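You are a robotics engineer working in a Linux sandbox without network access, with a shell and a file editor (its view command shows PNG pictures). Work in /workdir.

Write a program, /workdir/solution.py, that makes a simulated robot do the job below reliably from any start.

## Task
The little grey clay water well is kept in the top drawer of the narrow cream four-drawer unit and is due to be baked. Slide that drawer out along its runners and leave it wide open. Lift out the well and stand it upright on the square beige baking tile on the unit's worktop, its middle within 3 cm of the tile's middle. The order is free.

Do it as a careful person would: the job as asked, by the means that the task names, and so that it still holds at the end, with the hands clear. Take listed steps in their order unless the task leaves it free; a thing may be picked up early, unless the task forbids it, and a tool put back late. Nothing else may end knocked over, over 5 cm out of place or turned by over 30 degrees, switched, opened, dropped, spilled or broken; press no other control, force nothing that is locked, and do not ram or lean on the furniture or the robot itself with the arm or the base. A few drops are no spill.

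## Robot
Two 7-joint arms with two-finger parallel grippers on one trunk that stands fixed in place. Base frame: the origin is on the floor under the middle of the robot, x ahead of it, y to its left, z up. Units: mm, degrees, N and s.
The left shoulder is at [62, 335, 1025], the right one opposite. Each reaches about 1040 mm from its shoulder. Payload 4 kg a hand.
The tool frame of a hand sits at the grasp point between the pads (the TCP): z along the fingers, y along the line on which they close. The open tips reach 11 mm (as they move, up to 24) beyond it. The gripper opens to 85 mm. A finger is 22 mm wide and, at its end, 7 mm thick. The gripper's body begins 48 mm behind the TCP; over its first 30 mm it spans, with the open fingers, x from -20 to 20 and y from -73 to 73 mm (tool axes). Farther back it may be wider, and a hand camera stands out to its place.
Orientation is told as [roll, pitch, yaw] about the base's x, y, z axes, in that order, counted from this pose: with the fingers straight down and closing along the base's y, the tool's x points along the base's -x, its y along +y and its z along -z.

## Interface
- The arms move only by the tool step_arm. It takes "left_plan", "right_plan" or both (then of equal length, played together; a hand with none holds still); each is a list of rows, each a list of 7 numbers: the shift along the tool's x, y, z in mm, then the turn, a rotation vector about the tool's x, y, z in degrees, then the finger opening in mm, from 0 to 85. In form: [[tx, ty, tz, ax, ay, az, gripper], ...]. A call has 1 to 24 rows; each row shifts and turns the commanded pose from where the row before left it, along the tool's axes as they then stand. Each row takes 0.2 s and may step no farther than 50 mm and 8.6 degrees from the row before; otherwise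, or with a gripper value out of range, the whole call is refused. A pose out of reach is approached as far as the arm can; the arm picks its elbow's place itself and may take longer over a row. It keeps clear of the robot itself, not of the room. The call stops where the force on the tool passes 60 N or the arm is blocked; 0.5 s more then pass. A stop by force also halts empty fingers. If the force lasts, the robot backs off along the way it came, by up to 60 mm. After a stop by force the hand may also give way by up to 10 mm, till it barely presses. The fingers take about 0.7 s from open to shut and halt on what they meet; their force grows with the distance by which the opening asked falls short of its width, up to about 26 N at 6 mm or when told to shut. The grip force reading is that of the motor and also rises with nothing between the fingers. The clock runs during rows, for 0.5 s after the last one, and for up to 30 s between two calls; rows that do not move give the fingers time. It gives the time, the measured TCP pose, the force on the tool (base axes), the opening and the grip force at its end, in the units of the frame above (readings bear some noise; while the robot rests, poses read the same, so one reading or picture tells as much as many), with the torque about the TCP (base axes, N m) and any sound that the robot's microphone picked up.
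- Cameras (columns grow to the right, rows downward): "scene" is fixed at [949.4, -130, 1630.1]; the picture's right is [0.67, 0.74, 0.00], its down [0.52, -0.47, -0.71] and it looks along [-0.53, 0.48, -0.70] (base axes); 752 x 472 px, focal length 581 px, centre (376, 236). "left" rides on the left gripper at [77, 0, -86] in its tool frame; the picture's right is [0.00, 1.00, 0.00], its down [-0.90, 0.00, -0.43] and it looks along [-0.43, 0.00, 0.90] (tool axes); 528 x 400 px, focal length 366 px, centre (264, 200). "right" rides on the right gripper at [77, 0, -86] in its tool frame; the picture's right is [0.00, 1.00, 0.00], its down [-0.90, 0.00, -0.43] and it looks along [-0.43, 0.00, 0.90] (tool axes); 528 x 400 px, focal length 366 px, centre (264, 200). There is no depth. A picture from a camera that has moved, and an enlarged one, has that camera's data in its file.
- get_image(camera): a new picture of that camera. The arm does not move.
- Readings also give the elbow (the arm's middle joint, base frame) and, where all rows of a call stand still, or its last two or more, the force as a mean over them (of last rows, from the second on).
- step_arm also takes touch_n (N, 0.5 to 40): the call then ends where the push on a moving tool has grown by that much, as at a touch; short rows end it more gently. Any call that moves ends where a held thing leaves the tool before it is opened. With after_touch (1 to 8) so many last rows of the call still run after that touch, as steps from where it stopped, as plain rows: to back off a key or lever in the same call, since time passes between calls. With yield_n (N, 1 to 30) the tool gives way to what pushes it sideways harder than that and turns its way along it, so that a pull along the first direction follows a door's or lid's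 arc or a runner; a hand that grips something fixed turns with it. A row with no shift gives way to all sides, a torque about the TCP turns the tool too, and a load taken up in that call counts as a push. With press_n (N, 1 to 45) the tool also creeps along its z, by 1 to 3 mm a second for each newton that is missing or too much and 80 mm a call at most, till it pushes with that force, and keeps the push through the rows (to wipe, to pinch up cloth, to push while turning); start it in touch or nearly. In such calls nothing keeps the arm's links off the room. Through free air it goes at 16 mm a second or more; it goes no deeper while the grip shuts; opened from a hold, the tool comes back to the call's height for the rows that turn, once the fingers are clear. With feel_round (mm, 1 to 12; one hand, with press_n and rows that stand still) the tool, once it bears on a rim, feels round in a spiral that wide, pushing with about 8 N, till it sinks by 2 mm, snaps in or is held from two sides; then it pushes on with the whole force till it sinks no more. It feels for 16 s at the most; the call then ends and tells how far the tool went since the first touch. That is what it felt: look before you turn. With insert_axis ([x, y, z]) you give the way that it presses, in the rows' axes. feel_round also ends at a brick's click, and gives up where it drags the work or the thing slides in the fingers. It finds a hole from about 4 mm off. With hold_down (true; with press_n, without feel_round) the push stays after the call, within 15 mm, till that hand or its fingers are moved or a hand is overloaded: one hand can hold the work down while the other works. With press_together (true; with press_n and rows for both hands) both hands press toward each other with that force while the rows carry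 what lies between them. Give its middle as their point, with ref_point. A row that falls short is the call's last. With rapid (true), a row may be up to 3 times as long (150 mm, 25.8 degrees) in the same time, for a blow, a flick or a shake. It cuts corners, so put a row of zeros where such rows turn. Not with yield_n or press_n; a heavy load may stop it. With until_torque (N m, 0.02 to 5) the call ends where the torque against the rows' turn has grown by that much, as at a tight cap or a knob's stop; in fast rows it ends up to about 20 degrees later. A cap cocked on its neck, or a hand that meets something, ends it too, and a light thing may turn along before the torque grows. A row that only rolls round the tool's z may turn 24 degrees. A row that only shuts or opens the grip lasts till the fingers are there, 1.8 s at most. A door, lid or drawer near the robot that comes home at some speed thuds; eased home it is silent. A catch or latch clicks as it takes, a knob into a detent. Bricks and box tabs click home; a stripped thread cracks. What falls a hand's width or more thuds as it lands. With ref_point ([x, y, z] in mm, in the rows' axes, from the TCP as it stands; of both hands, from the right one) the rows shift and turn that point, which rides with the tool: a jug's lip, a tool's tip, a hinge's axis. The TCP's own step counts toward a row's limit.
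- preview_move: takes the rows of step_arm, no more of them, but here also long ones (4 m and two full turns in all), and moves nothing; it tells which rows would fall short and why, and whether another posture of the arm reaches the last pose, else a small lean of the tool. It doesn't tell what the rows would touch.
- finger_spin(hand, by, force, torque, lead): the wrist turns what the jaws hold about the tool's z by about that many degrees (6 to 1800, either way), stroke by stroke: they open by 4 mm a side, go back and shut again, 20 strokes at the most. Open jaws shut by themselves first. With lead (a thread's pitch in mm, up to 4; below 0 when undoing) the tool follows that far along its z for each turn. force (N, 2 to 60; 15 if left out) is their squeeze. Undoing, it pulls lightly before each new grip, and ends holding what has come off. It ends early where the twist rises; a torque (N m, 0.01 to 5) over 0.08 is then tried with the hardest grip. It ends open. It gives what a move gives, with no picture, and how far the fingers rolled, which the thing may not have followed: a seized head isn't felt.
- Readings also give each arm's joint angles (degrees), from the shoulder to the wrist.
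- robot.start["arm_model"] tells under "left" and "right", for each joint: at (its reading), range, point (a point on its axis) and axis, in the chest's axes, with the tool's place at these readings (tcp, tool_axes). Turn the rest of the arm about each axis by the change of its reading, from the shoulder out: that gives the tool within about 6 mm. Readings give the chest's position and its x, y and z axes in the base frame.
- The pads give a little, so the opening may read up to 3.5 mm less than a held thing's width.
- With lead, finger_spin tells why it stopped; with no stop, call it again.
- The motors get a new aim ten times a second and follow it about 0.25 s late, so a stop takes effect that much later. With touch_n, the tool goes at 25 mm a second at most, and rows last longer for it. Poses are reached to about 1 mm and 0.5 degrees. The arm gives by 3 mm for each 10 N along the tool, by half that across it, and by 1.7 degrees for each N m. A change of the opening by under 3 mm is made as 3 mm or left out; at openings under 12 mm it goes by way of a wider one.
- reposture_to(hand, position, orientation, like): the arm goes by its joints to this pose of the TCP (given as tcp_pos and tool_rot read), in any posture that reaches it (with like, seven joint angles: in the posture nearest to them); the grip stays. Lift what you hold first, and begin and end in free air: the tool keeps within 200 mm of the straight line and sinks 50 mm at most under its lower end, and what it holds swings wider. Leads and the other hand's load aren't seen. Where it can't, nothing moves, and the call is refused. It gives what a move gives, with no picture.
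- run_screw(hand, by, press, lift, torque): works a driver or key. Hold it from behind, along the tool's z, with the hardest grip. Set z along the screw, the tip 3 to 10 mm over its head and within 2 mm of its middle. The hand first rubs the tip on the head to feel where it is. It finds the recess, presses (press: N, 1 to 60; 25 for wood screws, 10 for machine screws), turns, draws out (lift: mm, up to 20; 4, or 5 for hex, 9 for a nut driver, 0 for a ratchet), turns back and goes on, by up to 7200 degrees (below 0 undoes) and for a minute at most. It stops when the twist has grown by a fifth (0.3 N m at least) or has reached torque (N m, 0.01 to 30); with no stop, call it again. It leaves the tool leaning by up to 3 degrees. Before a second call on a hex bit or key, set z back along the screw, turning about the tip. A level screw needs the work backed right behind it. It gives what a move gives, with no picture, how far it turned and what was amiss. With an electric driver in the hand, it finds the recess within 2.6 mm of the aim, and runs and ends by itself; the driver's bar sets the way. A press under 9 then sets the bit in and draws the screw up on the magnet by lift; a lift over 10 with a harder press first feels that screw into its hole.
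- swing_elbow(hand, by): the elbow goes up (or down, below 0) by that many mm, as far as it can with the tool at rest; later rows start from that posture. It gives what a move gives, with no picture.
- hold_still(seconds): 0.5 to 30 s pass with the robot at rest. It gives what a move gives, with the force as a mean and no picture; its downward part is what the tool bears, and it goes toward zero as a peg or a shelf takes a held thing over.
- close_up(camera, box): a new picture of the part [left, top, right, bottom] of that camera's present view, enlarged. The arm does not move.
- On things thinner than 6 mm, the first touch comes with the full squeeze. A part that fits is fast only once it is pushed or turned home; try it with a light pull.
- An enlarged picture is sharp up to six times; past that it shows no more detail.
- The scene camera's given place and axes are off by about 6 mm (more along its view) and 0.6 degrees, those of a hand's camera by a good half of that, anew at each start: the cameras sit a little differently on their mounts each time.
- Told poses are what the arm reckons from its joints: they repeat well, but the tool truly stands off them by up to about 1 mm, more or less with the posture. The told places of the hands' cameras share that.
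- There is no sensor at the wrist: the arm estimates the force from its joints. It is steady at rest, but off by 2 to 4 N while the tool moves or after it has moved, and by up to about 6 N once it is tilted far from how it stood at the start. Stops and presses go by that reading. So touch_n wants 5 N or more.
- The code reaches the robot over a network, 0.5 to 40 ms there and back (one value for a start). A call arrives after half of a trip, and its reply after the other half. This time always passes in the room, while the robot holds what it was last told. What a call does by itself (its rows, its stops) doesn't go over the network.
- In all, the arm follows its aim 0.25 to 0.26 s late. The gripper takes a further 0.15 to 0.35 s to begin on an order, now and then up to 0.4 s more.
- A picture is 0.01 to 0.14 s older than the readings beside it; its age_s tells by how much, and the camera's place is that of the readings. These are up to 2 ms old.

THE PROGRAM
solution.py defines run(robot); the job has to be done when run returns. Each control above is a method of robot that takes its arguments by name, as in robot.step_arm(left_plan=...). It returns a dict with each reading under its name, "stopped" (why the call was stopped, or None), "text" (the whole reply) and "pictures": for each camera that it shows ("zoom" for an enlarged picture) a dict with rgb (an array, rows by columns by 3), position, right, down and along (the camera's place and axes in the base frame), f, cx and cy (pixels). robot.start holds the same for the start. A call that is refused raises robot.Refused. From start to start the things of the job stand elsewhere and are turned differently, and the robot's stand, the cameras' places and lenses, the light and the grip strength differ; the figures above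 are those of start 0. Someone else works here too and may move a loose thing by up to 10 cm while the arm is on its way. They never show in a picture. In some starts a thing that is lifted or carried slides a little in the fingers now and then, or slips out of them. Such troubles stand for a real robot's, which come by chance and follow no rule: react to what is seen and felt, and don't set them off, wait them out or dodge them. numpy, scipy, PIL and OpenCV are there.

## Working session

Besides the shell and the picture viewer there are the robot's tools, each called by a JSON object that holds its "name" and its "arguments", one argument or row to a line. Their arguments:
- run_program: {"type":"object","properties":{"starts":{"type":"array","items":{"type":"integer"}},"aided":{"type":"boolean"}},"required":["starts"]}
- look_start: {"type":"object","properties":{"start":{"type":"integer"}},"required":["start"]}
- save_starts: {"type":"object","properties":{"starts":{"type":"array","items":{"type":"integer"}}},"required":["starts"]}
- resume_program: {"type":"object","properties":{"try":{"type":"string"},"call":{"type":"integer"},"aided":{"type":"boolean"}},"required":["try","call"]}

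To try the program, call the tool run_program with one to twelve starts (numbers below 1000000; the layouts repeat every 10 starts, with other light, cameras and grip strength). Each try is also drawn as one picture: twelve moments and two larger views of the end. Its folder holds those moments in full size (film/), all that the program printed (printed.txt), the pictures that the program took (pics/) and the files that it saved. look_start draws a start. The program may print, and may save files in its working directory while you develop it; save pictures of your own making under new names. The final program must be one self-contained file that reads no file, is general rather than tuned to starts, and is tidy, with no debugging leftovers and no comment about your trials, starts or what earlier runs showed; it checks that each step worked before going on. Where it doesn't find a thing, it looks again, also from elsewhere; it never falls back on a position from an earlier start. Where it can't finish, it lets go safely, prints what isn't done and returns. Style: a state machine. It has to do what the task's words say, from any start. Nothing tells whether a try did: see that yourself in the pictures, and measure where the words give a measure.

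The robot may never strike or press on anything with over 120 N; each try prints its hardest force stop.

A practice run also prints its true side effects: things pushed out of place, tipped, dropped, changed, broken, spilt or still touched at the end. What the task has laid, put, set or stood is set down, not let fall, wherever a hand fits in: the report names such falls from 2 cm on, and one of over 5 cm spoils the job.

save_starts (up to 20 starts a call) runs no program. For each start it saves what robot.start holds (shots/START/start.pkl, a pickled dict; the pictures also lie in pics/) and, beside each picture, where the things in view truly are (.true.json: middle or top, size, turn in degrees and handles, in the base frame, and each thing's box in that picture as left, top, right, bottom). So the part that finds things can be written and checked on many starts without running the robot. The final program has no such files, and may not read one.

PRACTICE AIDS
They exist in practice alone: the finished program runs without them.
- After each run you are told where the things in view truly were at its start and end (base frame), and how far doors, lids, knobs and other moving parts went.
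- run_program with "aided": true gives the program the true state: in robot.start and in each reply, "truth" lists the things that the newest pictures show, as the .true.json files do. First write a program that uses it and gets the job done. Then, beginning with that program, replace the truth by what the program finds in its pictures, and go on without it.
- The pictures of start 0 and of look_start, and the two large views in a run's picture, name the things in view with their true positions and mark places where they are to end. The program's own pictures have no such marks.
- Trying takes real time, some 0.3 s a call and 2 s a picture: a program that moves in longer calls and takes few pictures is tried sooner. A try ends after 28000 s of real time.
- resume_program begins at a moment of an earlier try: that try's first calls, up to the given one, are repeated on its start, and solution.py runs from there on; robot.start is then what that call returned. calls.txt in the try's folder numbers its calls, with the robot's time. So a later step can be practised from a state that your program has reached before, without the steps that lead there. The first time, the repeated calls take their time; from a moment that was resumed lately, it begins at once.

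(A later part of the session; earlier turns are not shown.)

```bash
cd /workdir/dev && cat p20_plan.py
```

```text
# ---------------------------------------------------------------- what the arms keep clear of

def boxes(*spans):
    """Boxes from (x from, x to, y from, y to, z from, z to)."""
    return np.array(spans, float).reshape(-1, 3, 2).transpose(0, 2, 1)


BODY = boxes((-90, 166, -465, 465, 0, 741), (-80, -20, -30, 30, 740, 1500), (-90, 95, -115, 115, 1470, 1650),
             (10, 110, 280, 380, 740, 900), (10, 110, -380, -280, 740, 900))


class Room:
    """The unit's place in the base frame, how far its drawer is out, and the space that is taken."""

    def __init__(self, origin, yaw):
        self.origin, self.yaw, self.pulled = np.array([origin[0], origin[1], 0.0]), yaw, 0.0

    @property
    def inward(self):
        return heading(self.yaw)

    @property
    def left(self):
        return heading(self.yaw + 90)

    def to_base(self, local):
        return self.origin + np.asarray(local, float) @ turn(UP, self.yaw).T

    def to_unit(self, points):
        return (np.asarray(points, float) - self.origin) @ turn(UP, self.yaw)

    def handle(self, pulled):
        return self.to_base([-pulled, 0, HANDLE_Z])

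    def obstacles(self, with_drawer):
        spans = [(WORKTOP_FRONT, 700, -HALF_WIDTH, 900, WORKTOP_UNDER_Z, WORKTOP_Z),
                 (DRAWER_FACE, 700, -HALF_WIDTH, 900, 0, WORKTOP_Z),
                 (-8, 700, 170, 900, 0, 800),  # the next cupboard's handle
                 (145, 700, 155, 900, 0, 1160), (115, 700, 162, 900, 940, 1090),  # the oven and its dials
                 (90, 700, 230, 900, 0, 1160),  # its door
                 (WORKTOP_BACK, 900, -1500, 1500, 0, 2500), (380, 900, -1500, 1500, 1380, 2500),  # wall and shelf
                 (-900, 900, 780, 1500, 0, 2500),
                 (-430, 700, -1500, -280, 0, 920), (-290, -110, -1500, -180, 840, 955)]  # the side table, its crank
        if with_drawer:
            face, inside = DRAWER_FACE - self.pulled, DRAWER_INSIDE - self.pulled
            spans += [(face - 48, face, -HANDLE_LENGTH / 2, HANDLE_LENGTH / 2, 0, HANDLE_Z + 6),
                      (face, face + 18, -HALF_WIDTH, HALF_WIDTH, 0, WORKTOP_UNDER_Z),
                      (face, inside, -125, 125, 0, DRAWER_RIM_Z), (face, 100, -125, 125, 0, DRAWER_FLOOR_Z),
                      (face, 100, DRAWER_HALF_WIDTH, 125, 0, DRAWER_RIM_Z),
                      (face, 100, -125, -DRAWER_HALF_WIDTH, 0, DRAWER_RIM_Z)]
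        return boxes(*spans)

    def tool_clearance(self, tcp, tool, opening, with_drawer=True):
        """Least gap between the gripper and the room or the robot's body, for each pose.

        The fingers are meant to work just over floors and tops, so they count as somewhat higher.
        """
        spheres = tool_spheres(opening)
        finger = spheres[:, 3] < 10
        centres = tcp[:, None] + spheres[:, :3] @ np.swapaxes(tool, 1, 2)
        local = self.to_unit(centres) + np.outer(finger, UP * 10)
        gap = np.minimum(box_distance(local, self.obstacles(with_drawer)), box_distance(centres, BODY))
        low_things = boxes((50, WORKTOP_BACK, -100, 100, 0, LOW_THINGS_Z - 4))
        gap[:, ~finger] = np.minimum(gap[:, ~finger], box_distance(local[:, ~finger], low_things))
        return (gap - spheres[:, 3]).min(axis=1)

    def drawer_limit(self):
        """How far the drawer can come out before its front would near the robot's body."""
        pulls = np.arange(0, DRAWER_TRAVEL + 1)
        corners = self.to_base([[(DRAWER_FACE - pull, side, 735) for side in (-HALF_WIDTH, HALF_WIDTH)]
                                for pull in pulls])
        return float(pulls[box_distance(corners, BODY).min(axis=1) > 10].max(initial=0))


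# ---------------------------------------------------------------- planning

@dataclass
class Well:
    """The well's pose: the middle of its underside, and axes with x towards the crank and z up through it."""
    base: np.ndarray
    axes: np.ndarray
    floor: float  # height of what it stands or lies on
    fit: float = 0.0

    @property
    def upright(self):
        return self.axes[2, 2] > 0.9


@dataclass
class Grasp:
    """A hold on the stone ring; tilt is the angle between the fingers and the well's axis."""
    position: np.ndarray
    rotation: np.ndarray
    tilt: float
    skew: float  # how far the windlass is turned out of the plane between the pads
    base_in_tool: np.ndarray
    up_in_tool: np.ndarray
    margin: float = 0.0

    def standing(self, spot, towards, lean=0.0):
        """The tool pose that stands the held well on the spot, leaning by so much, the fingers pointing towards."""
        side = 1.0 if self.up_in_tool[0] >= 0 else -1.0
        tilt = np.degrees(np.arctan2(abs(self.up_in_tool[0]), -self.up_in_tool[2]))
        rotation = leaning(tilt - lean, towards) @ np.diag([side, side, 1.0])
        rim = DISC_RADIUS * np.sin(np.radians(abs(lean)))
        return spot + UP * rim - rotation @ self.base_in_tool, rotation


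@dataclass
class Transfer:
    """One pick and one set-down."""
    hand: str
    grasp: Grasp
    posture: np.ndarray  # over the well, before the hand goes down
    spot: np.ndarray
    towards: float
    lean: float
    margin: float
    final: bool = False


HOVER = 70.0  # the hand's height over its grasp, for the last look


def ring_grasp(well, tilt, forward, side):
    """The grasp whose fingers point `tilt` degrees off the well's axis towards `forward`, camera on that side."""
    up = well.axes[:, 2]
    sine, cosine = np.sin(np.radians(tilt)), np.cos(np.radians(tilt))
    rotation = axes_from(forward * sine - up * cosine, side * (forward * cosine + up * sine))
    tip = well.base + forward * min(tilt / 3.5, 10.0) + up * (PAD_GAP + PAD_HALF_WIDTH * sine)
    if not well.upright:
        tip = tip + UP * max(0.0, well.floor + 3.5 + PAD_HALF_WIDTH * abs(rotation[2, 0]) - tip[2])
    position = tip - TIP_REACH * rotation[:, 2]
    skew = abs(90 - angle_between(well.axes[:, 0], rotation[:, 1]))
    return Grasp(position, rotation, tilt, skew, (well.base - position) @ rotation, up @ rotation)


def spares_windlass(well, grasp):
    """Whether the shut fingers stay off the crank and the ends of the bar."""
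    ends = well.base + np.array([[CRANK_REACH, 0, BAR_HEIGHT - 4], [-CRANK_REACH, 0, BAR_HEIGHT - 4]]) @ well.axes.T
    x, y, _ = ((ends - grasp.position) @ grasp.rotation).T
    return bool(np.all((np.abs(y) < RING_RADIUS - 3) | (np.abs(x) > PAD_HALF_WIDTH + 5)))


def candidate_grasps(well, room):
    if well.upright:
        ways = [(tilt, heading(bearing(well.axes[:, 0]) + around))
                for tilt in (1, 10, 18, 26, 32, 38, 44, 50, 55, 60, 64, 68) for around in range(0, 360, 15)]
    else:
        down = axes_from(well.axes[:, 2], -UP)[:, 0]
        ways = [(tilt, down) for tilt in range(60, 121, 6)]
    grasps = [ring_grasp(well, tilt, forward, side) for tilt, forward in ways for side in (1, -1)]
    grasps = [grasp for grasp in grasps if spares_windlass(well, grasp)]
    positions, rotations = np.array([g.position for g in grasps]), np.array([g.rotation for g in grasps])
    margins = np.min([room.tool_clearance(positions + UP * rise, rotations, WELL_OPENING)
                      for rise in range(0, 151, 25)], axis=0)
    for grasp, margin in zip(grasps, margins):
        grasp.margin = min(margin, AMPLE_MARGIN)
    return [grasp for grasp in grasps if grasp.margin >= LEAST_MARGIN]


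def handle_pose(room, pulled, side, last_tilt, back=0.0):
    """The hand on the handle. It rolls up round the bar as the drawer nears the robot."""
    tilt = np.interp(pulled, [90, 330], [HANDLE_TILT, last_tilt])
    rotation = axes_from(leaning(tilt, room.yaw)[:, 2], side * room.left)
    return room.handle(pulled) - (HANDLE_DEPTH + back) * rotation[:, 2], rotation


def leave_handle(position, rotation):
    clear = position - 28 * rotation[:, 2]
    return [(clear, rotation), (clear + UP * 50 - 12 * rotation[:, 2], rotation)]


def carry_way(room, start, end, base_in_tool):
    """Straight up, level and low across the worktop, and straight down."""
    def raised(pose):
        return np.array([*pose[0][:2], LOW_THINGS_Z + 24 - (pose[1] @ base_in_tool)[2]]), pose[1]

    first, last = raised(start), raised(end)
    way = [first, last, end]
    if room.to_unit(first[0])[1] > 70 and room.to_unit(last[0])[0] > 150:  # round the oven's corner
        middle = room.to_base([130, 50, 0]) + UP * (first[0][2] + last[0][2]) / 2
        way.insert(1, (middle, between(first, last, 1e9, 1)[0][1]))
    return way


class Planner:
    """Chooses hands, postures and ways that keep clear of the room and of the robot itself."""

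    def __init__(self, arms, room):
        self.arms, self.room = arms, room
        self.parked = {hand: self.rest_posture(hand) for hand in HANDS}

    def rest_posture(self, hand):
        arm = self.arms[hand]
        side = np.sign(arm.shoulder[1])
        options = arm.postures(arm.shoulder + [340, side * 110, 170], leaning(0, 0))
        return options[np.argmax(arm.chain(options)[0][:, 3, 2] - np.abs(options[:, 4]))]

    def margin(self, hand, q, opening, other=None, with_drawer=True):
        """How comfortable each posture is: the least of its gaps and of its joints' room, in mm."""
        shape, q = q.shape[:-1], q.reshape(-1, 7)
        arm, other_hand = self.arms[hand], HANDS[hand == "left"]
        points, axes, tcp, tool = arm.chain(q)
        centres, radii = arm.link_spheres(points, axes)
        links = np.minimum(box_distance(self.room.to_unit(centres), self.room.obstacles(with_drawer)),
                           box_distance(centres, BODY[:3])) - radii
        mine, my_radii = arm.all_spheres(q, opening)
        theirs, their_radii = self.arms[other_hand].all_spheres(
            (self.parked[other_hand] if other is None else other)[None], 85)
        apart = np.linalg.norm(mine[:, :, None] - theirs[:, None], axis=-1) - my_radii[:, None] - their_radii
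        own = np.linalg.norm(mine[:, len(radii):] - arm.shoulder, axis=-1) - my_radii[len(radii):] - 70
        return np.min([self.room.tool_clearance(tcp, tool, opening, with_drawer), (links.min(axis=1) - 6) / 2,
                       (apart.min(axis=(1, 2)) - 6) / 2, own.min(axis=1) / 2, 0.7 * arm.joint_room(q)],
                      axis=0).reshape(shape)

    def glide_margins(self, hand, q, start, way, opening, **options):
        """Margins (pose, start posture) on a straight way of the tool, and the postures on it."""
        trail, misses = self.arms[hand].follow(q, [start] + along_way(start, way, 25, 7))
        margins = np.minimum(self.margin(hand, trail, opening, **options), np.abs(trail[..., 5]) - 3)
        return np.where(misses < 3, margins, -100), trail

    def awkwardness(self, hand, q, now):
        """Small for postures with a high elbow that are near to the present one."""
        return np.abs(q - now).sum(axis=-1) / 200 + (1400 - self.arms[hand].chain(q)[0][:, 3, 2]) / 80

    def route(self, hand, start, goal, opening, other):
        """Postures to go through, joint by joint, from start to goal; None if no free way is found."""
        def free(a, b):
            count = int(np.abs(b - a).max() / 3) + 2
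            share = np.linspace(0, 1, count)[:, None]
            q = a + (b - a) * share
            wanted = np.min([np.full(count, 12.0)] + [
                low - 1 + np.abs(q - end).max(axis=1) / 2 for end, low in zip((start, goal), ends)], axis=0)
            return bool(np.all(self.margin(hand, q, opening, other) >= wanted))

        ends = self.margin(hand, np.array([start, goal]), opening, other)
        if free(start, goal):
            return [goal]
        arm, dice = self.arms[hand], np.random.default_rng(0)
        vias = start + (goal - start) * dice.uniform(size=(400, 1)) + dice.normal(size=(400, 7)) * dice.uniform(
            5, 45, size=(400, 1))
        vias = np.vstack([np.clip(vias, arm.low + 10, arm.high - 10), self.parked[hand]])
        vias = vias[self.margin(hand, vias, opening, other) > 15]
        vias = vias[np.argsort(np.linalg.norm(vias - start, axis=1) + np.linalg.norm(vias - goal, axis=1))]
        from_start, to_goal = [], []
        for via in vias[:120]:
            out, back = free(start, via), free(via, goal)
            if out and back:
                return [via, goal]
            from_start += [via] * out
            to_goal += [via] * back
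        for a in from_start[:8]:
            for b in to_goal[:8]:
                if free(a, b):
                    return [a, b, goal]
        return None

    def viewpoints(self, target, distance, joints, hands=HANDS, tilts=(18, 28, 38), bearings=range(0, 360, 30)):
        """Hands and postures from which a hand camera sees the target clear of the fingers, the handiest first."""
        found = []
        for tilt in tilts:
            for towards in bearings:
                rotation = leaning(tilt, self.room.yaw + towards)
                position = target - rotation @ (CAMERA_PLACE + distance * CAMERA_SIGHT)
                for hand in hands:
                    q = self.arms[hand].postures(position, rotation)
                    if len(q):
                        margins = self.margin(hand, q, 85)
                        costs = self.awkwardness(hand, q, joints[hand]) - np.minimum(margins, 20) / 10
                        costs[margins < 10] = np.inf
                        found.append((costs.min(), hand, q[np.argmin(costs)]))
        return [entry[1:] for entry in sorted(found, key=lambda entry: entry[0]) if entry[0] < np.inf]

    def pull(self, joints):
        """The hand, camera side, last tilt and posture that draw the drawer out farthest, and how far that is."""
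        room, best = self.room, None
        pulls = np.append(np.arange(room.pulled, room.drawer_limit(), 12.0), room.drawer_limit())
        for hand in HANDS:
            for side in (1, -1):
                for last_tilt in (34, 26):
                    poses = [handle_pose(room, pull, side, last_tilt) for pull in pulls]
                    ready = handle_pose(room, room.pulled, side, last_tilt, back=130)
                    q = self.arms[hand].postures(*ready)
                    if len(q) == 0:
                        continue
                    way_in, trail = self.glide_margins(hand, q, ready, poses[:1], HANDLE_OPENING, with_drawer=False)
                    trail, misses = self.arms[hand].follow(trail[-1], poses)
                    margins = np.where(misses < 3, self.margin(hand, trail, 20, with_drawer=False), -100)
                    margins = np.minimum.accumulate(np.minimum(margins, way_in.min(axis=0)), axis=0)
                    for index in np.flatnonzero(margins[0] >= LEAST_MARGIN):
                        last = np.flatnonzero(margins[:, index] >= LEAST_MARGIN)[-1]
                        usual = min(margins[max(last - 2, 0), index], AMPLE_MARGIN)
                        value = pulls[last] / 4 + usual - self.awkwardness(hand, q[index:index + 1], joints[hand])[0]
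                        if best is None or value > best[0]:
                            best = (value, hand, side, last_tilt, q[index], pulls[last])
        return best and best[1:]

    def set_down(self, hand, grasp, spot, lean):
        """The two most comfortable directions from which that hand can stand the well on the spot."""
        arm, found = self.arms[hand], []
        for offset in (0, -6, 6, -12, 12, -20, 20, -30, 30, -45, 45):
            towards = bearing(spot - arm.shoulder) + offset
            q = arm.postures(*grasp.standing(spot, towards, lean))
            if len(q):
                margin = min(self.margin(hand, q, WELL_OPENING).max(), AMPLE_MARGIN + 6)
                found.append((margin - abs(offset) / 30, towards))
        return [entry for entry in sorted(found, reverse=True)[:2] if entry[0] >= LEAST_MARGIN]

    def transfer(self, well, spots, joints, hands=HANDS, lean_allowed=0.0):
        """The best way to take the well and stand it on one of the spots, or None."""
        known, pairs = {}, []
        for grasp in candidate_grasps(well, self.room):
            lean = float(np.clip(grasp.tilt - 74, 0, lean_allowed))
            for hand in hands:
                for index, spot in enumerate(spots):
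                    key = (hand, index, grasp.tilt, grasp.up_in_tool[0] > 0)
                    if key not in known:
                        known[key] = self.set_down(hand, grasp, spot, lean)
                    pairs += [(min(margin, grasp.margin) - grasp.skew / 10 - lean / 4 - index, hand, grasp, spot,
                               towards, lean) for margin, towards in known[key]]
        best, tried = None, 0
        for promise, hand, grasp, spot, towards, lean in sorted(pairs, key=lambda pair: -pair[0]):
            if best and (tried > 14 or promise < best[0]) or tried > 80:
                break
            over, down = (grasp.position + UP * HOVER, grasp.rotation), (grasp.position, grasp.rotation)
            q = self.arms[hand].postures(*over)
            q = q[self.margin(hand, q, WELL_OPENING) >= LEAST_MARGIN] if len(q) else q
            if len(q) == 0:
                continue
            tried += 1
            way = [down] + carry_way(self.room, down, grasp.standing(spot, towards, lean), grasp.base_in_tool)
            margins = np.minimum(self.glide_margins(hand, q, over, way, WELL_OPENING)[0].min(axis=0), grasp.margin)
            values = margins - grasp.skew / 10 - lean / 4 - self.awkwardness(hand, q, joints[hand]) / 2
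            index = np.argmax(np.where(margins >= LEAST_MARGIN, values, -np.inf))
            if margins[index] >= LEAST_MARGIN and (best is None or values[index] > best[0]):
                best = (values[index], Transfer(hand, grasp, q[index], spot, towards, lean, margins[index]))
```

```bash
cd /workdir/dev && cat p30_view.py p50_rig.py aid_job.py
```

```text
# ---------------------------------------------------------------- pictures

class View:
    """A picture with its camera. What the hand's own fingers hide is marked as unseen."""

    def __init__(self, picture, hand_pose=None, opening=85.0):
        self.rgb = np.ascontiguousarray(picture["rgb"])
        self.position = np.array(picture["position"], float)
        self.axes = np.column_stack([picture["right"], picture["down"], picture["along"]])
        self.focal, self.centre = picture["f"], np.array([picture["cx"], picture["cy"]]) - 0.5
        self.seen = np.ones(self.rgb.shape[:2], np.uint8)
        if hand_pose is not None:
            self._hide_fingers(*hand_pose, opening / 2)

    def _hide_fingers(self, tcp, tool, half):
        tip = 27.0 - 13.0 * (half / 42.5) ** 3
        for side in (-1, 1):
            pad = [(x, side * y, z) for x in (-13, 14) for y in (half - 3, half + 16) for z in (tip, tip - 44)]
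            link = [(x, side * y, z) for x in (-18, 20) for y, z in
                    ((half - 3, tip - 40), (half + 32, tip - 42), (75, -60), (5, -52))]
            for part in (pad, link):
                outline = cv2.convexHull(self.project(tcp + np.array(part) @ tool.T).astype(np.int32))
                cv2.fillConvexPoly(self.seen, outline, 0)

    def project(self, points):
        local = (np.asarray(points, float) - self.position) @ self.axes
        return self.centre + self.focal * local[..., :2] / np.maximum(local[..., 2:], 5.0)

    def on_level(self, pixel, height):
        """Where the line of sight through the pixel meets the level plane."""
        ray = self.axes @ np.append((np.asarray(pixel) - self.centre) / self.focal, 1.0)
        return self.position + ray * (height - self.position[2]) / min(ray[2], -1e-6)

    def sample(self, image, points):
        """The values of an image of this view at the points, and which of the points are seen."""
        at = np.clip(self.project(points), -9999, 9999).astype(np.float32)
        return (cv2.remap(image, at, None, cv2.INTER_LINEAR, borderMode=cv2.BORDER_REPLICATE),
                cv2.remap(self.seen, at, None, cv2.INTER_NEAREST) > 0)


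# ---------------------------------------------------------------- the robot

class Setback(Exception):
    """A step did not go as planned."""


class Rig:
    """The robot's controls and readings, in base-frame poses."""

    def __init__(self, robot):
        self.robot, self.reading = robot, robot.start
        self.arms = {hand: Arm(robot.start, hand) for hand in HANDS}
        self.opening = {hand: 85.0 for hand in HANDS}

    def pose(self, hand):
        spin = Rotation.from_euler("xyz", self.reading[hand + "_tool_rot"], degrees=True)
        return np.array(self.reading[hand + "_tcp_pos"], float), spin.as_matrix() @ FINGERS_DOWN

    def joints(self):
        return {hand: np.array(self.reading[hand + "_joint angles"], float) for hand in HANDS}

    def width(self, hand):
        return self.reading[hand + "_width"]

    def force(self, hand):
        return np.array(self.reading[hand + "_force"], float)

    def call(self, control, **arguments):
        try:
            reply = getattr(self.robot, control)(**arguments)
        except self.robot.Refused as refusal:
            raise Setback(f"{control} was refused: {refusal}") from refusal
        self.reading = {**self.reading, **reply}
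        return reply

    def glide(self, hand, way, step=25.0, start=None, **options):
        """Runs the tool straight through the poses; returns why it was stopped, or None.

        The rows count from the pose last commanded, which under load is not the one measured: give it as start.
        """
        position, rotation = start = start or self.pose(hand)
        rows = []
        for next_position, next_rotation in along_way(start, way, step, 6.0):
            spin = np.degrees(rotation.T @ rotation_error(rotation, next_rotation))
            rows.append([*map(float, rotation.T @ (next_position - position)), *map(float, spin), self.opening[hand]])
            position, rotation = next_position, next_rotation
        for first in range(0, len(rows), 24):
            stopped = self.call("step_arm", **{hand + "_plan": rows[first:first + 24]}, **options)["stopped"]
            if stopped:
                return stopped
        return None

    def grip(self, hand, opening):
        self.opening[hand] = float(opening)
        self.call("step_arm", **{hand + "_plan": [[0.0] * 6 + [float(opening)]]})
        return self.width(hand)

    def swing(self, hand, goal):
        """Goes to the posture joint by joint, in legs short enough for the way to be the planned one."""
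        start = self.joints()[hand]
        legs = int(np.abs(goal - start).max() / 60) + 1
        for leg in range(1, legs + 1):
            q = start + (goal - start) * leg / legs
            position, rotation = self.arms[hand].pose(q)
            angles = Rotation.from_matrix(rotation @ FINGERS_DOWN).as_euler("xyz", degrees=True)
            reply = self.call("reposture_to", hand=hand, position=position.tolist(), orientation=angles.tolist(),
                              like=q.tolist())
            if reply["stopped"] or np.linalg.norm(self.pose(hand)[0] - position) > 15:
                raise Setback(f"the {hand} arm did not reach its posture: {reply['stopped']}")

    def wrap(self, picture, camera):
        return View(picture, self.pose(camera), self.width(camera)) if camera in HANDS else View(picture)

    def view(self, camera):
        return self.wrap(self.call("get_image", camera=camera)["pictures"][camera], camera)

import pickle, time
np.set_printoptions(precision=1,suppress=True,linewidth=200)
import builtins
def print(*a):
    with open('log.txt','a') as f: builtins.print(*a,file=f)
_call=Rig.call
def call(self,control,**a):
    try: rep=_call(self,control,**a)
    except Setback as e:
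        print('   REFUSED',e); raise
    if control in('step_arm','reposture_to'):
        h=a.get('hand') or ('left' if 'left_plan' in a else 'right')
        extra=[l[:150] for l in rep['text'].split('\n') if not l.startswith(('left_','right_','chest','t:')) and 'joints allow' not in l]
        print('  ',control[:4],h[0],rep['t'],rep[h+'_tcp_pos'],'F',rep[h+'_force'],'w',rep[h+'_width'],'q',np.round(rep[h+'_joint angles']).astype(int),('dq %.0f'%np.abs(np.array(a['like'])-rep[h+'_joint angles']).max()) if 'like' in a else '',extra or '')
    return rep
Rig.call=call
def run(robot):
    rig=Rig(robot); n=[0]; known={}
    def look(cam,tag):
        rep=rig.call('get_image',camera=cam); n[0]+=1
        hp=(rig.pose(cam),rig.width(cam)) if cam in HANDS else None
        pickle.dump((rep['pictures'][cam],rep['truth'],hp,tag),open(f'v{n[0]:02d}_{tag}.pkl','wb'))
        for x in rep['truth']:
            key=x['name']+('top' if 'top' in x else '')
            val=[x.get(k) for k in('centre','top','yaw','tilt','now') if k in x]
            if key not in known or np.abs(np.hstack(val)-np.hstack([known[key].get(k) for k in('centre','top','yaw','tilt','now') if k in x])).max()>1.5:
                if key in known or 'well' in key: print('TRUTH',tag,key,val)
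            known[key]=x
    def well():
        x=known['clay water well']; z=x['foot_top_z'][0]
        A=turn(UP,x['yaw'])
        if x['tilt']>10: raise SystemError('tilted')
        return Well(np.array([*x['centre'][:2],z])-1.5*A[:,0],A,z)
    tile=lambda: np.array(known['baking tiletop']['top'])
    look('scene','start')
    dr=known['top drawer']; room=Room(dr['handles'][0],bearing(-np.array(dr['axis']))); pl=Planner(rig.arms,room)
    def travel(h,q):
        J=rig.joints(); r=pl.route(h,J[h],q,rig.width(h),J[HANDS[h=='left']])
        if r is None: raise SystemError('no route')
        print('route',h,len(r))
        for x in r: rig.swing(h,x)
    def use(h):
        o=HANDS[h=='left']
        if np.abs(rig.joints()[o]-pl.parked[o]).max()>8: travel(o,pl.parked[o])
    try:
        h,side,lt,q,far=pl.pull(rig.joints()); print('pull',h,side,lt,far)
        use(h); travel(h,q); look(h,'handle')
        rig.opening[h]=HANDLE_OPENING
        rig.glide(h,[handle_pose(room,0,side,lt,45)]); look(h,'handle2')
        rig.glide(h,[handle_pose(room,0,side,lt)],step=8,touch_n=10)
        rig.grip(h,0); aim=handle_pose(room,0,side,lt); d=0
        while d<far:
            p,R=rig.pose(h); off=room.to_unit(p+HANDLE_DEPTH*R[:,2])-[0,0,HANDLE_Z]; off[0]=0
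            d=min(far,d+(40 if d==0 else 100)); p,R=handle_pose(room,d,side,lt); p=p+turn(UP,room.yaw)@off
            st=rig.glide(h,[(p,R)],step=5 if d==40 else 12,start=aim); aim=(p,R)
            if st: break
        room.pulled=d
        rig.grip(h,30); rig.glide(h,leave_handle(*rig.pose(h))); rig.opening[h]=85; look(h,'left_handle')
        for rnd in range(4):
            if rnd==0 or 'clay water well' not in known or known['clay water well']['foot_top_z'][0]<800:
                h,q=pl.viewpoints(room.to_base([190-room.pulled,0,730]),360,rig.joints(),bearings=(-90,-60,60,90))[0]
                use(h); travel(h,q); rig.grip(h,85); look(h,'drawer'); look('scene','scene')
            w=well()
            tr=pl.transfer(w,[tile()],rig.joints()); final=True
            if tr is None or (tr.margin<9 and w.floor<800):
                tr=pl.transfer(w,[room.to_base([a,b,870]) for a,b in[(54,122),(62,200),(54,-112)]],rig.joints()); final=False
            h,g=tr.hand,tr.grasp; print('transfer',h,g.tilt,final,tr.margin)
            use(h); rig.grip(h,WELL_OPENING); travel(h,tr.posture); look(h,'hover')
            if np.linalg.norm(well().base-w.base)>4: print('MOVED'); continue
            st=rig.glide(h,[(g.position+UP*30,g.rotation)]); look(h,'near')
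            if np.linalg.norm(well().base-w.base)>4: print('MOVED2'); rig.glide(h,[(g.position+UP*70,g.rotation)]); continue
            st=rig.glide(h,[(g.position,g.rotation)],step=5,touch_n=8)
            rig.grip(h,0); look(h,'held')
            end=g.standing(tr.spot,tr.towards,tr.lean)
            way=carry_way(room,rig.pose(h),end,g.base_in_tool)
            st=rig.glide(h,way[:1],step=15); look(h,'lifted')
            if not st:
                st=rig.glide(h,way[1:-1],step=20); look(h,'over'); look('scene','over_s')
            if st:
                rig.call('hold_still',seconds=1.5); look(h,'lost'); look('scene','lost_s'); print('LOST'); rig.grip(h,85)
                p,R=rig.pose(h); rig.glide(h,[(p+UP*60,R)]); look(h,'lost2'); continue
            if final and np.linalg.norm(tile()-tr.spot)>5: print('TILE MOVED'); end=g.standing(tile(),tr.towards); rig.glide(h,[(end[0]+UP*30,end[1])])
            rig.glide(h,[(end[0]+UP*14,end[1])],step=8)
            st=rig.glide(h,[(end[0]-UP*6,end[1])],step=2,touch_n=6); print('touch at',rig.pose(h)[0]-end[0]); look(h,'down')
            rig.grip(h,WELL_OPENING); p,R=rig.pose(h)
            rig.glide(h,[(p+UP*70-R[:,2]*30,R)],step=15); look(h,'after')
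            if final: break
        travel(h,pl.parked[h]); look('scene','end')
    except (SystemError,Setback) as e: print('ABORT',e)
```

```bash
cd /workdir/dev && cat common.py show.py t2.py t3.py; ls ../runs ../runs/006_start1 ../shots/0 ../shots/0/pics
```

```text
import json,pickle,numpy as np,cv2
from PIL import Image
def load(s):
    d=pickle.load(open(f'/workdir/shots/{s}/start.pkl','rb'))
    t=json.load(open(f'/workdir/shots/{s}/pics/000_scene.true.json'))['things']
    dr=[x for x in t if x['name']=='top drawer'][0]
    u=-np.array(dr['axis']);u/=np.linalg.norm(u)
    v=np.cross([0,0,1],u)
    h=np.array(dr['handles'][0]);h[2]=0
    return d,h,u,v
def proj(c,P):
    d=np.asarray(P,float)-np.array(c['position'])
    z=d@np.array(c['along'])
    return np.stack([c['cx']+c['f']*(d@np.array(c['right']))/z,c['cy']+c['f']*(d@np.array(c['down']))/z],-1)
def rect(c,o,a,b,ra,rb,s=1.0):
    A,B=np.meshgrid(np.arange(ra[0],ra[1],s),np.arange(rb[0],rb[1],s))
    P=o+A[...,None]*a+B[...,None]*b
    q=proj(c,P).astype(np.float32)-0.5
    return cv2.remap(np.ascontiguousarray(c['rgb']),q[...,0],q[...,1],cv2.INTER_LINEAR)
def grid(im,ra,rb,s,step=50):
    im=im.copy()
    for x in range(int(np.ceil(ra[0]/step))*step,ra[1],step):
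        X=int((x-ra[0])/s);cv2.line(im,(X,0),(X,8),(0,255,0),1);cv2.putText(im,str(x),(X-10,20),0,0.35,(0,255,0))
        for y in range(int(np.ceil(rb[0]/step))*step,rb[1],step):
            cv2.circle(im,(X,int((y-rb[0])/s)),1,(0,255,0),-1)
    for y in range(int(np.ceil(rb[0]/step))*step,rb[1],step):
        Y=int((y-rb[0])/s);cv2.line(im,(0,Y),(8,Y),(0,255,0),1);cv2.putText(im,str(y),(10,Y+4),0,0.35,(0,255,0))
    return im
def mont(ims,n,path):
    h=max(i.shape[0] for i in ims);w=max(i.shape[1] for i in ims)
    M=np.zeros((h*((len(ims)+n-1)//n),w*n,3),np.uint8)
    for i,im in enumerate(ims):
        if im.ndim==2: im=np.dstack([im]*3)
        M[(i//n)*h:(i//n)*h+im.shape[0],(i%n)*w:(i%n)*w+im.shape[1]]=im
    Image.fromarray(M).save(path)
def ray(c,x,y):
    d=np.array(c['along'])+(x-c['cx'])/c['f']*np.array(c['right'])+(y-c['cy'])/c['f']*np.array(c['down']); return np.array(c['position']),d/np.linalg.norm(d)
def onz(c,x,y,z):
    o,d=ray(c,x,y); return o+d*(z-o[2])/d[2]
def onp(c,x,y,ax,val):
    o,d=ray(c,x,y); return o+d*(val-o[ax])/d[ax]
def P(f): return pickle.load(open(f,'rb'))[0]
np.set_printoptions(precision=1,suppress=True)
import sys,pickle
from common import *
out=sys.argv[1];n=int(sys.argv[2])
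mont([pickle.load(open(f,'rb'))[0]['rgb'] for f in sys.argv[3:]],n,out)
import pickle,time,sys
from common import load
exec(open('p00_head.py').read()+open('p10_geom.py').read()+open('p20_plan.py').read())
np.set_printoptions(precision=0,suppress=True,linewidth=200)
def show(tr,room):
    return None if tr is None else f"{tr.hand} tilt {tr.grasp.tilt} pick az {bearing(tr.grasp.rotation[:,2])-room.yaw:.0f} side {tr.grasp.up_in_tool[0]>0} skew {tr.grasp.skew:.0f} gm {tr.grasp.margin:.1f} to {room.to_unit(tr.spot)} az {tr.towards-room.yaw:.0f} lean {tr.lean} m {tr.margin:.1f} q {tr.posture}"
if __name__=='__main__':
  for s in range(10):
    st,h,u,v=load(s)
    arms={k:Arm(st,k) for k in HANDS}; room=Room(h,bearing(u)); pl=Planner(arms,room)
    J={k:np.array(st[k+'_joint angles']) for k in HANDS}
    t=time.time(); p=pl.pull(J); print(s,'limit',room.drawer_limit(),'pull',p,round(time.time()-t,1))
    room.pulled=p[-1]
    well=Well(room.to_base([164-room.pulled,-33,728]),turn(UP,room.yaw-85),728)
    tile=room.to_base([335,35,876])
    t=time.time(); tr=pl.transfer(well,[tile],J); print('   direct',show(tr,room),round(time.time()-t,1))
    if tr is None or tr.margin<9:
        t=time.time(); tr=pl.transfer(well,[room.to_base([a,b,870]) for a,b in[(54,122),(62,200),(54,-112)]],J); print('   stage',show(tr,room),round(time.time()-t,1))
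        _,R=tr.grasp.standing(tr.spot,tr.towards)
        w2=Well(tr.spot,R@tr.grasp.rotation.T@well.axes,870)
        t=time.time(); tr=pl.transfer(w2,[tile],J); print('   final',show(tr,room),round(time.time()-t,1))
  print(pl.parked)
import glob,pickle,sys,numpy as np
for d in sys.argv[1:]:
    fs=sorted(glob.glob(d+'/v*.pkl')); out=[]
    for f in fs:
        c,t,hp,tag=pickle.load(open(f,'rb'))
        T={x['name']:x for x in t}
        if 'top drawer' not in T: continue
        dr=T['top drawer']; u=-np.array(dr['axis']);u/=np.linalg.norm(u);v=np.cross([0,0,1],u);H=np.array(dr['handles'][0]);yaw=np.degrees(np.arctan2(u[1],u[0]))
        s=''
        for n in('clay water well','ruler','pencil'):
            if n in T:
                p=np.array(T[n]['centre'])-H; s+=f" {n[:4]} {p@u:.0f},{p@v:.0f},z{T[n]['centre'][2]:.0f} yaw {T[n]['yaw']-yaw:.0f} t{T[n]['tilt']}"
        if tag in('drawer',): print(d[8:],tag,dr['now'],s)
../runs:
002_start5
003_start5
004_start5
005_start0
005_start7
006_start1
006_start15
006_start2
006_start3
006_start4
006_start6
006_start8
006_start9

../runs/006_start1:
calls.txt
film
film.png
log.txt
pics
printed.txt
solution.py
v01_start.pkl
v02_handle.pkl
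v03_handle2.pkl
v04_left_handle.pkl
v05_drawer.pkl
v06_scene.pkl

../shots/0:
pics
start.pkl

../shots/0/pics:
000_left.json
000_left.png
000_left.true.json
000_right.json
000_right.png
000_right.true.json
000_scene.json
000_scene.png
000_scene.true.json
```

```bash
cd /workdir/dev && python show.py /tmp/a.png 4 ../runs/006_start{1,2,6,8}/v05_drawer.pkl ../runs/006_start{1,2,6,8}/v04_left_handle.pkl; python show.py /tmp/b.png 2 ../runs/006_start{1,2,6,8}/v06_scene.pkl
```

```text
(no output)
```

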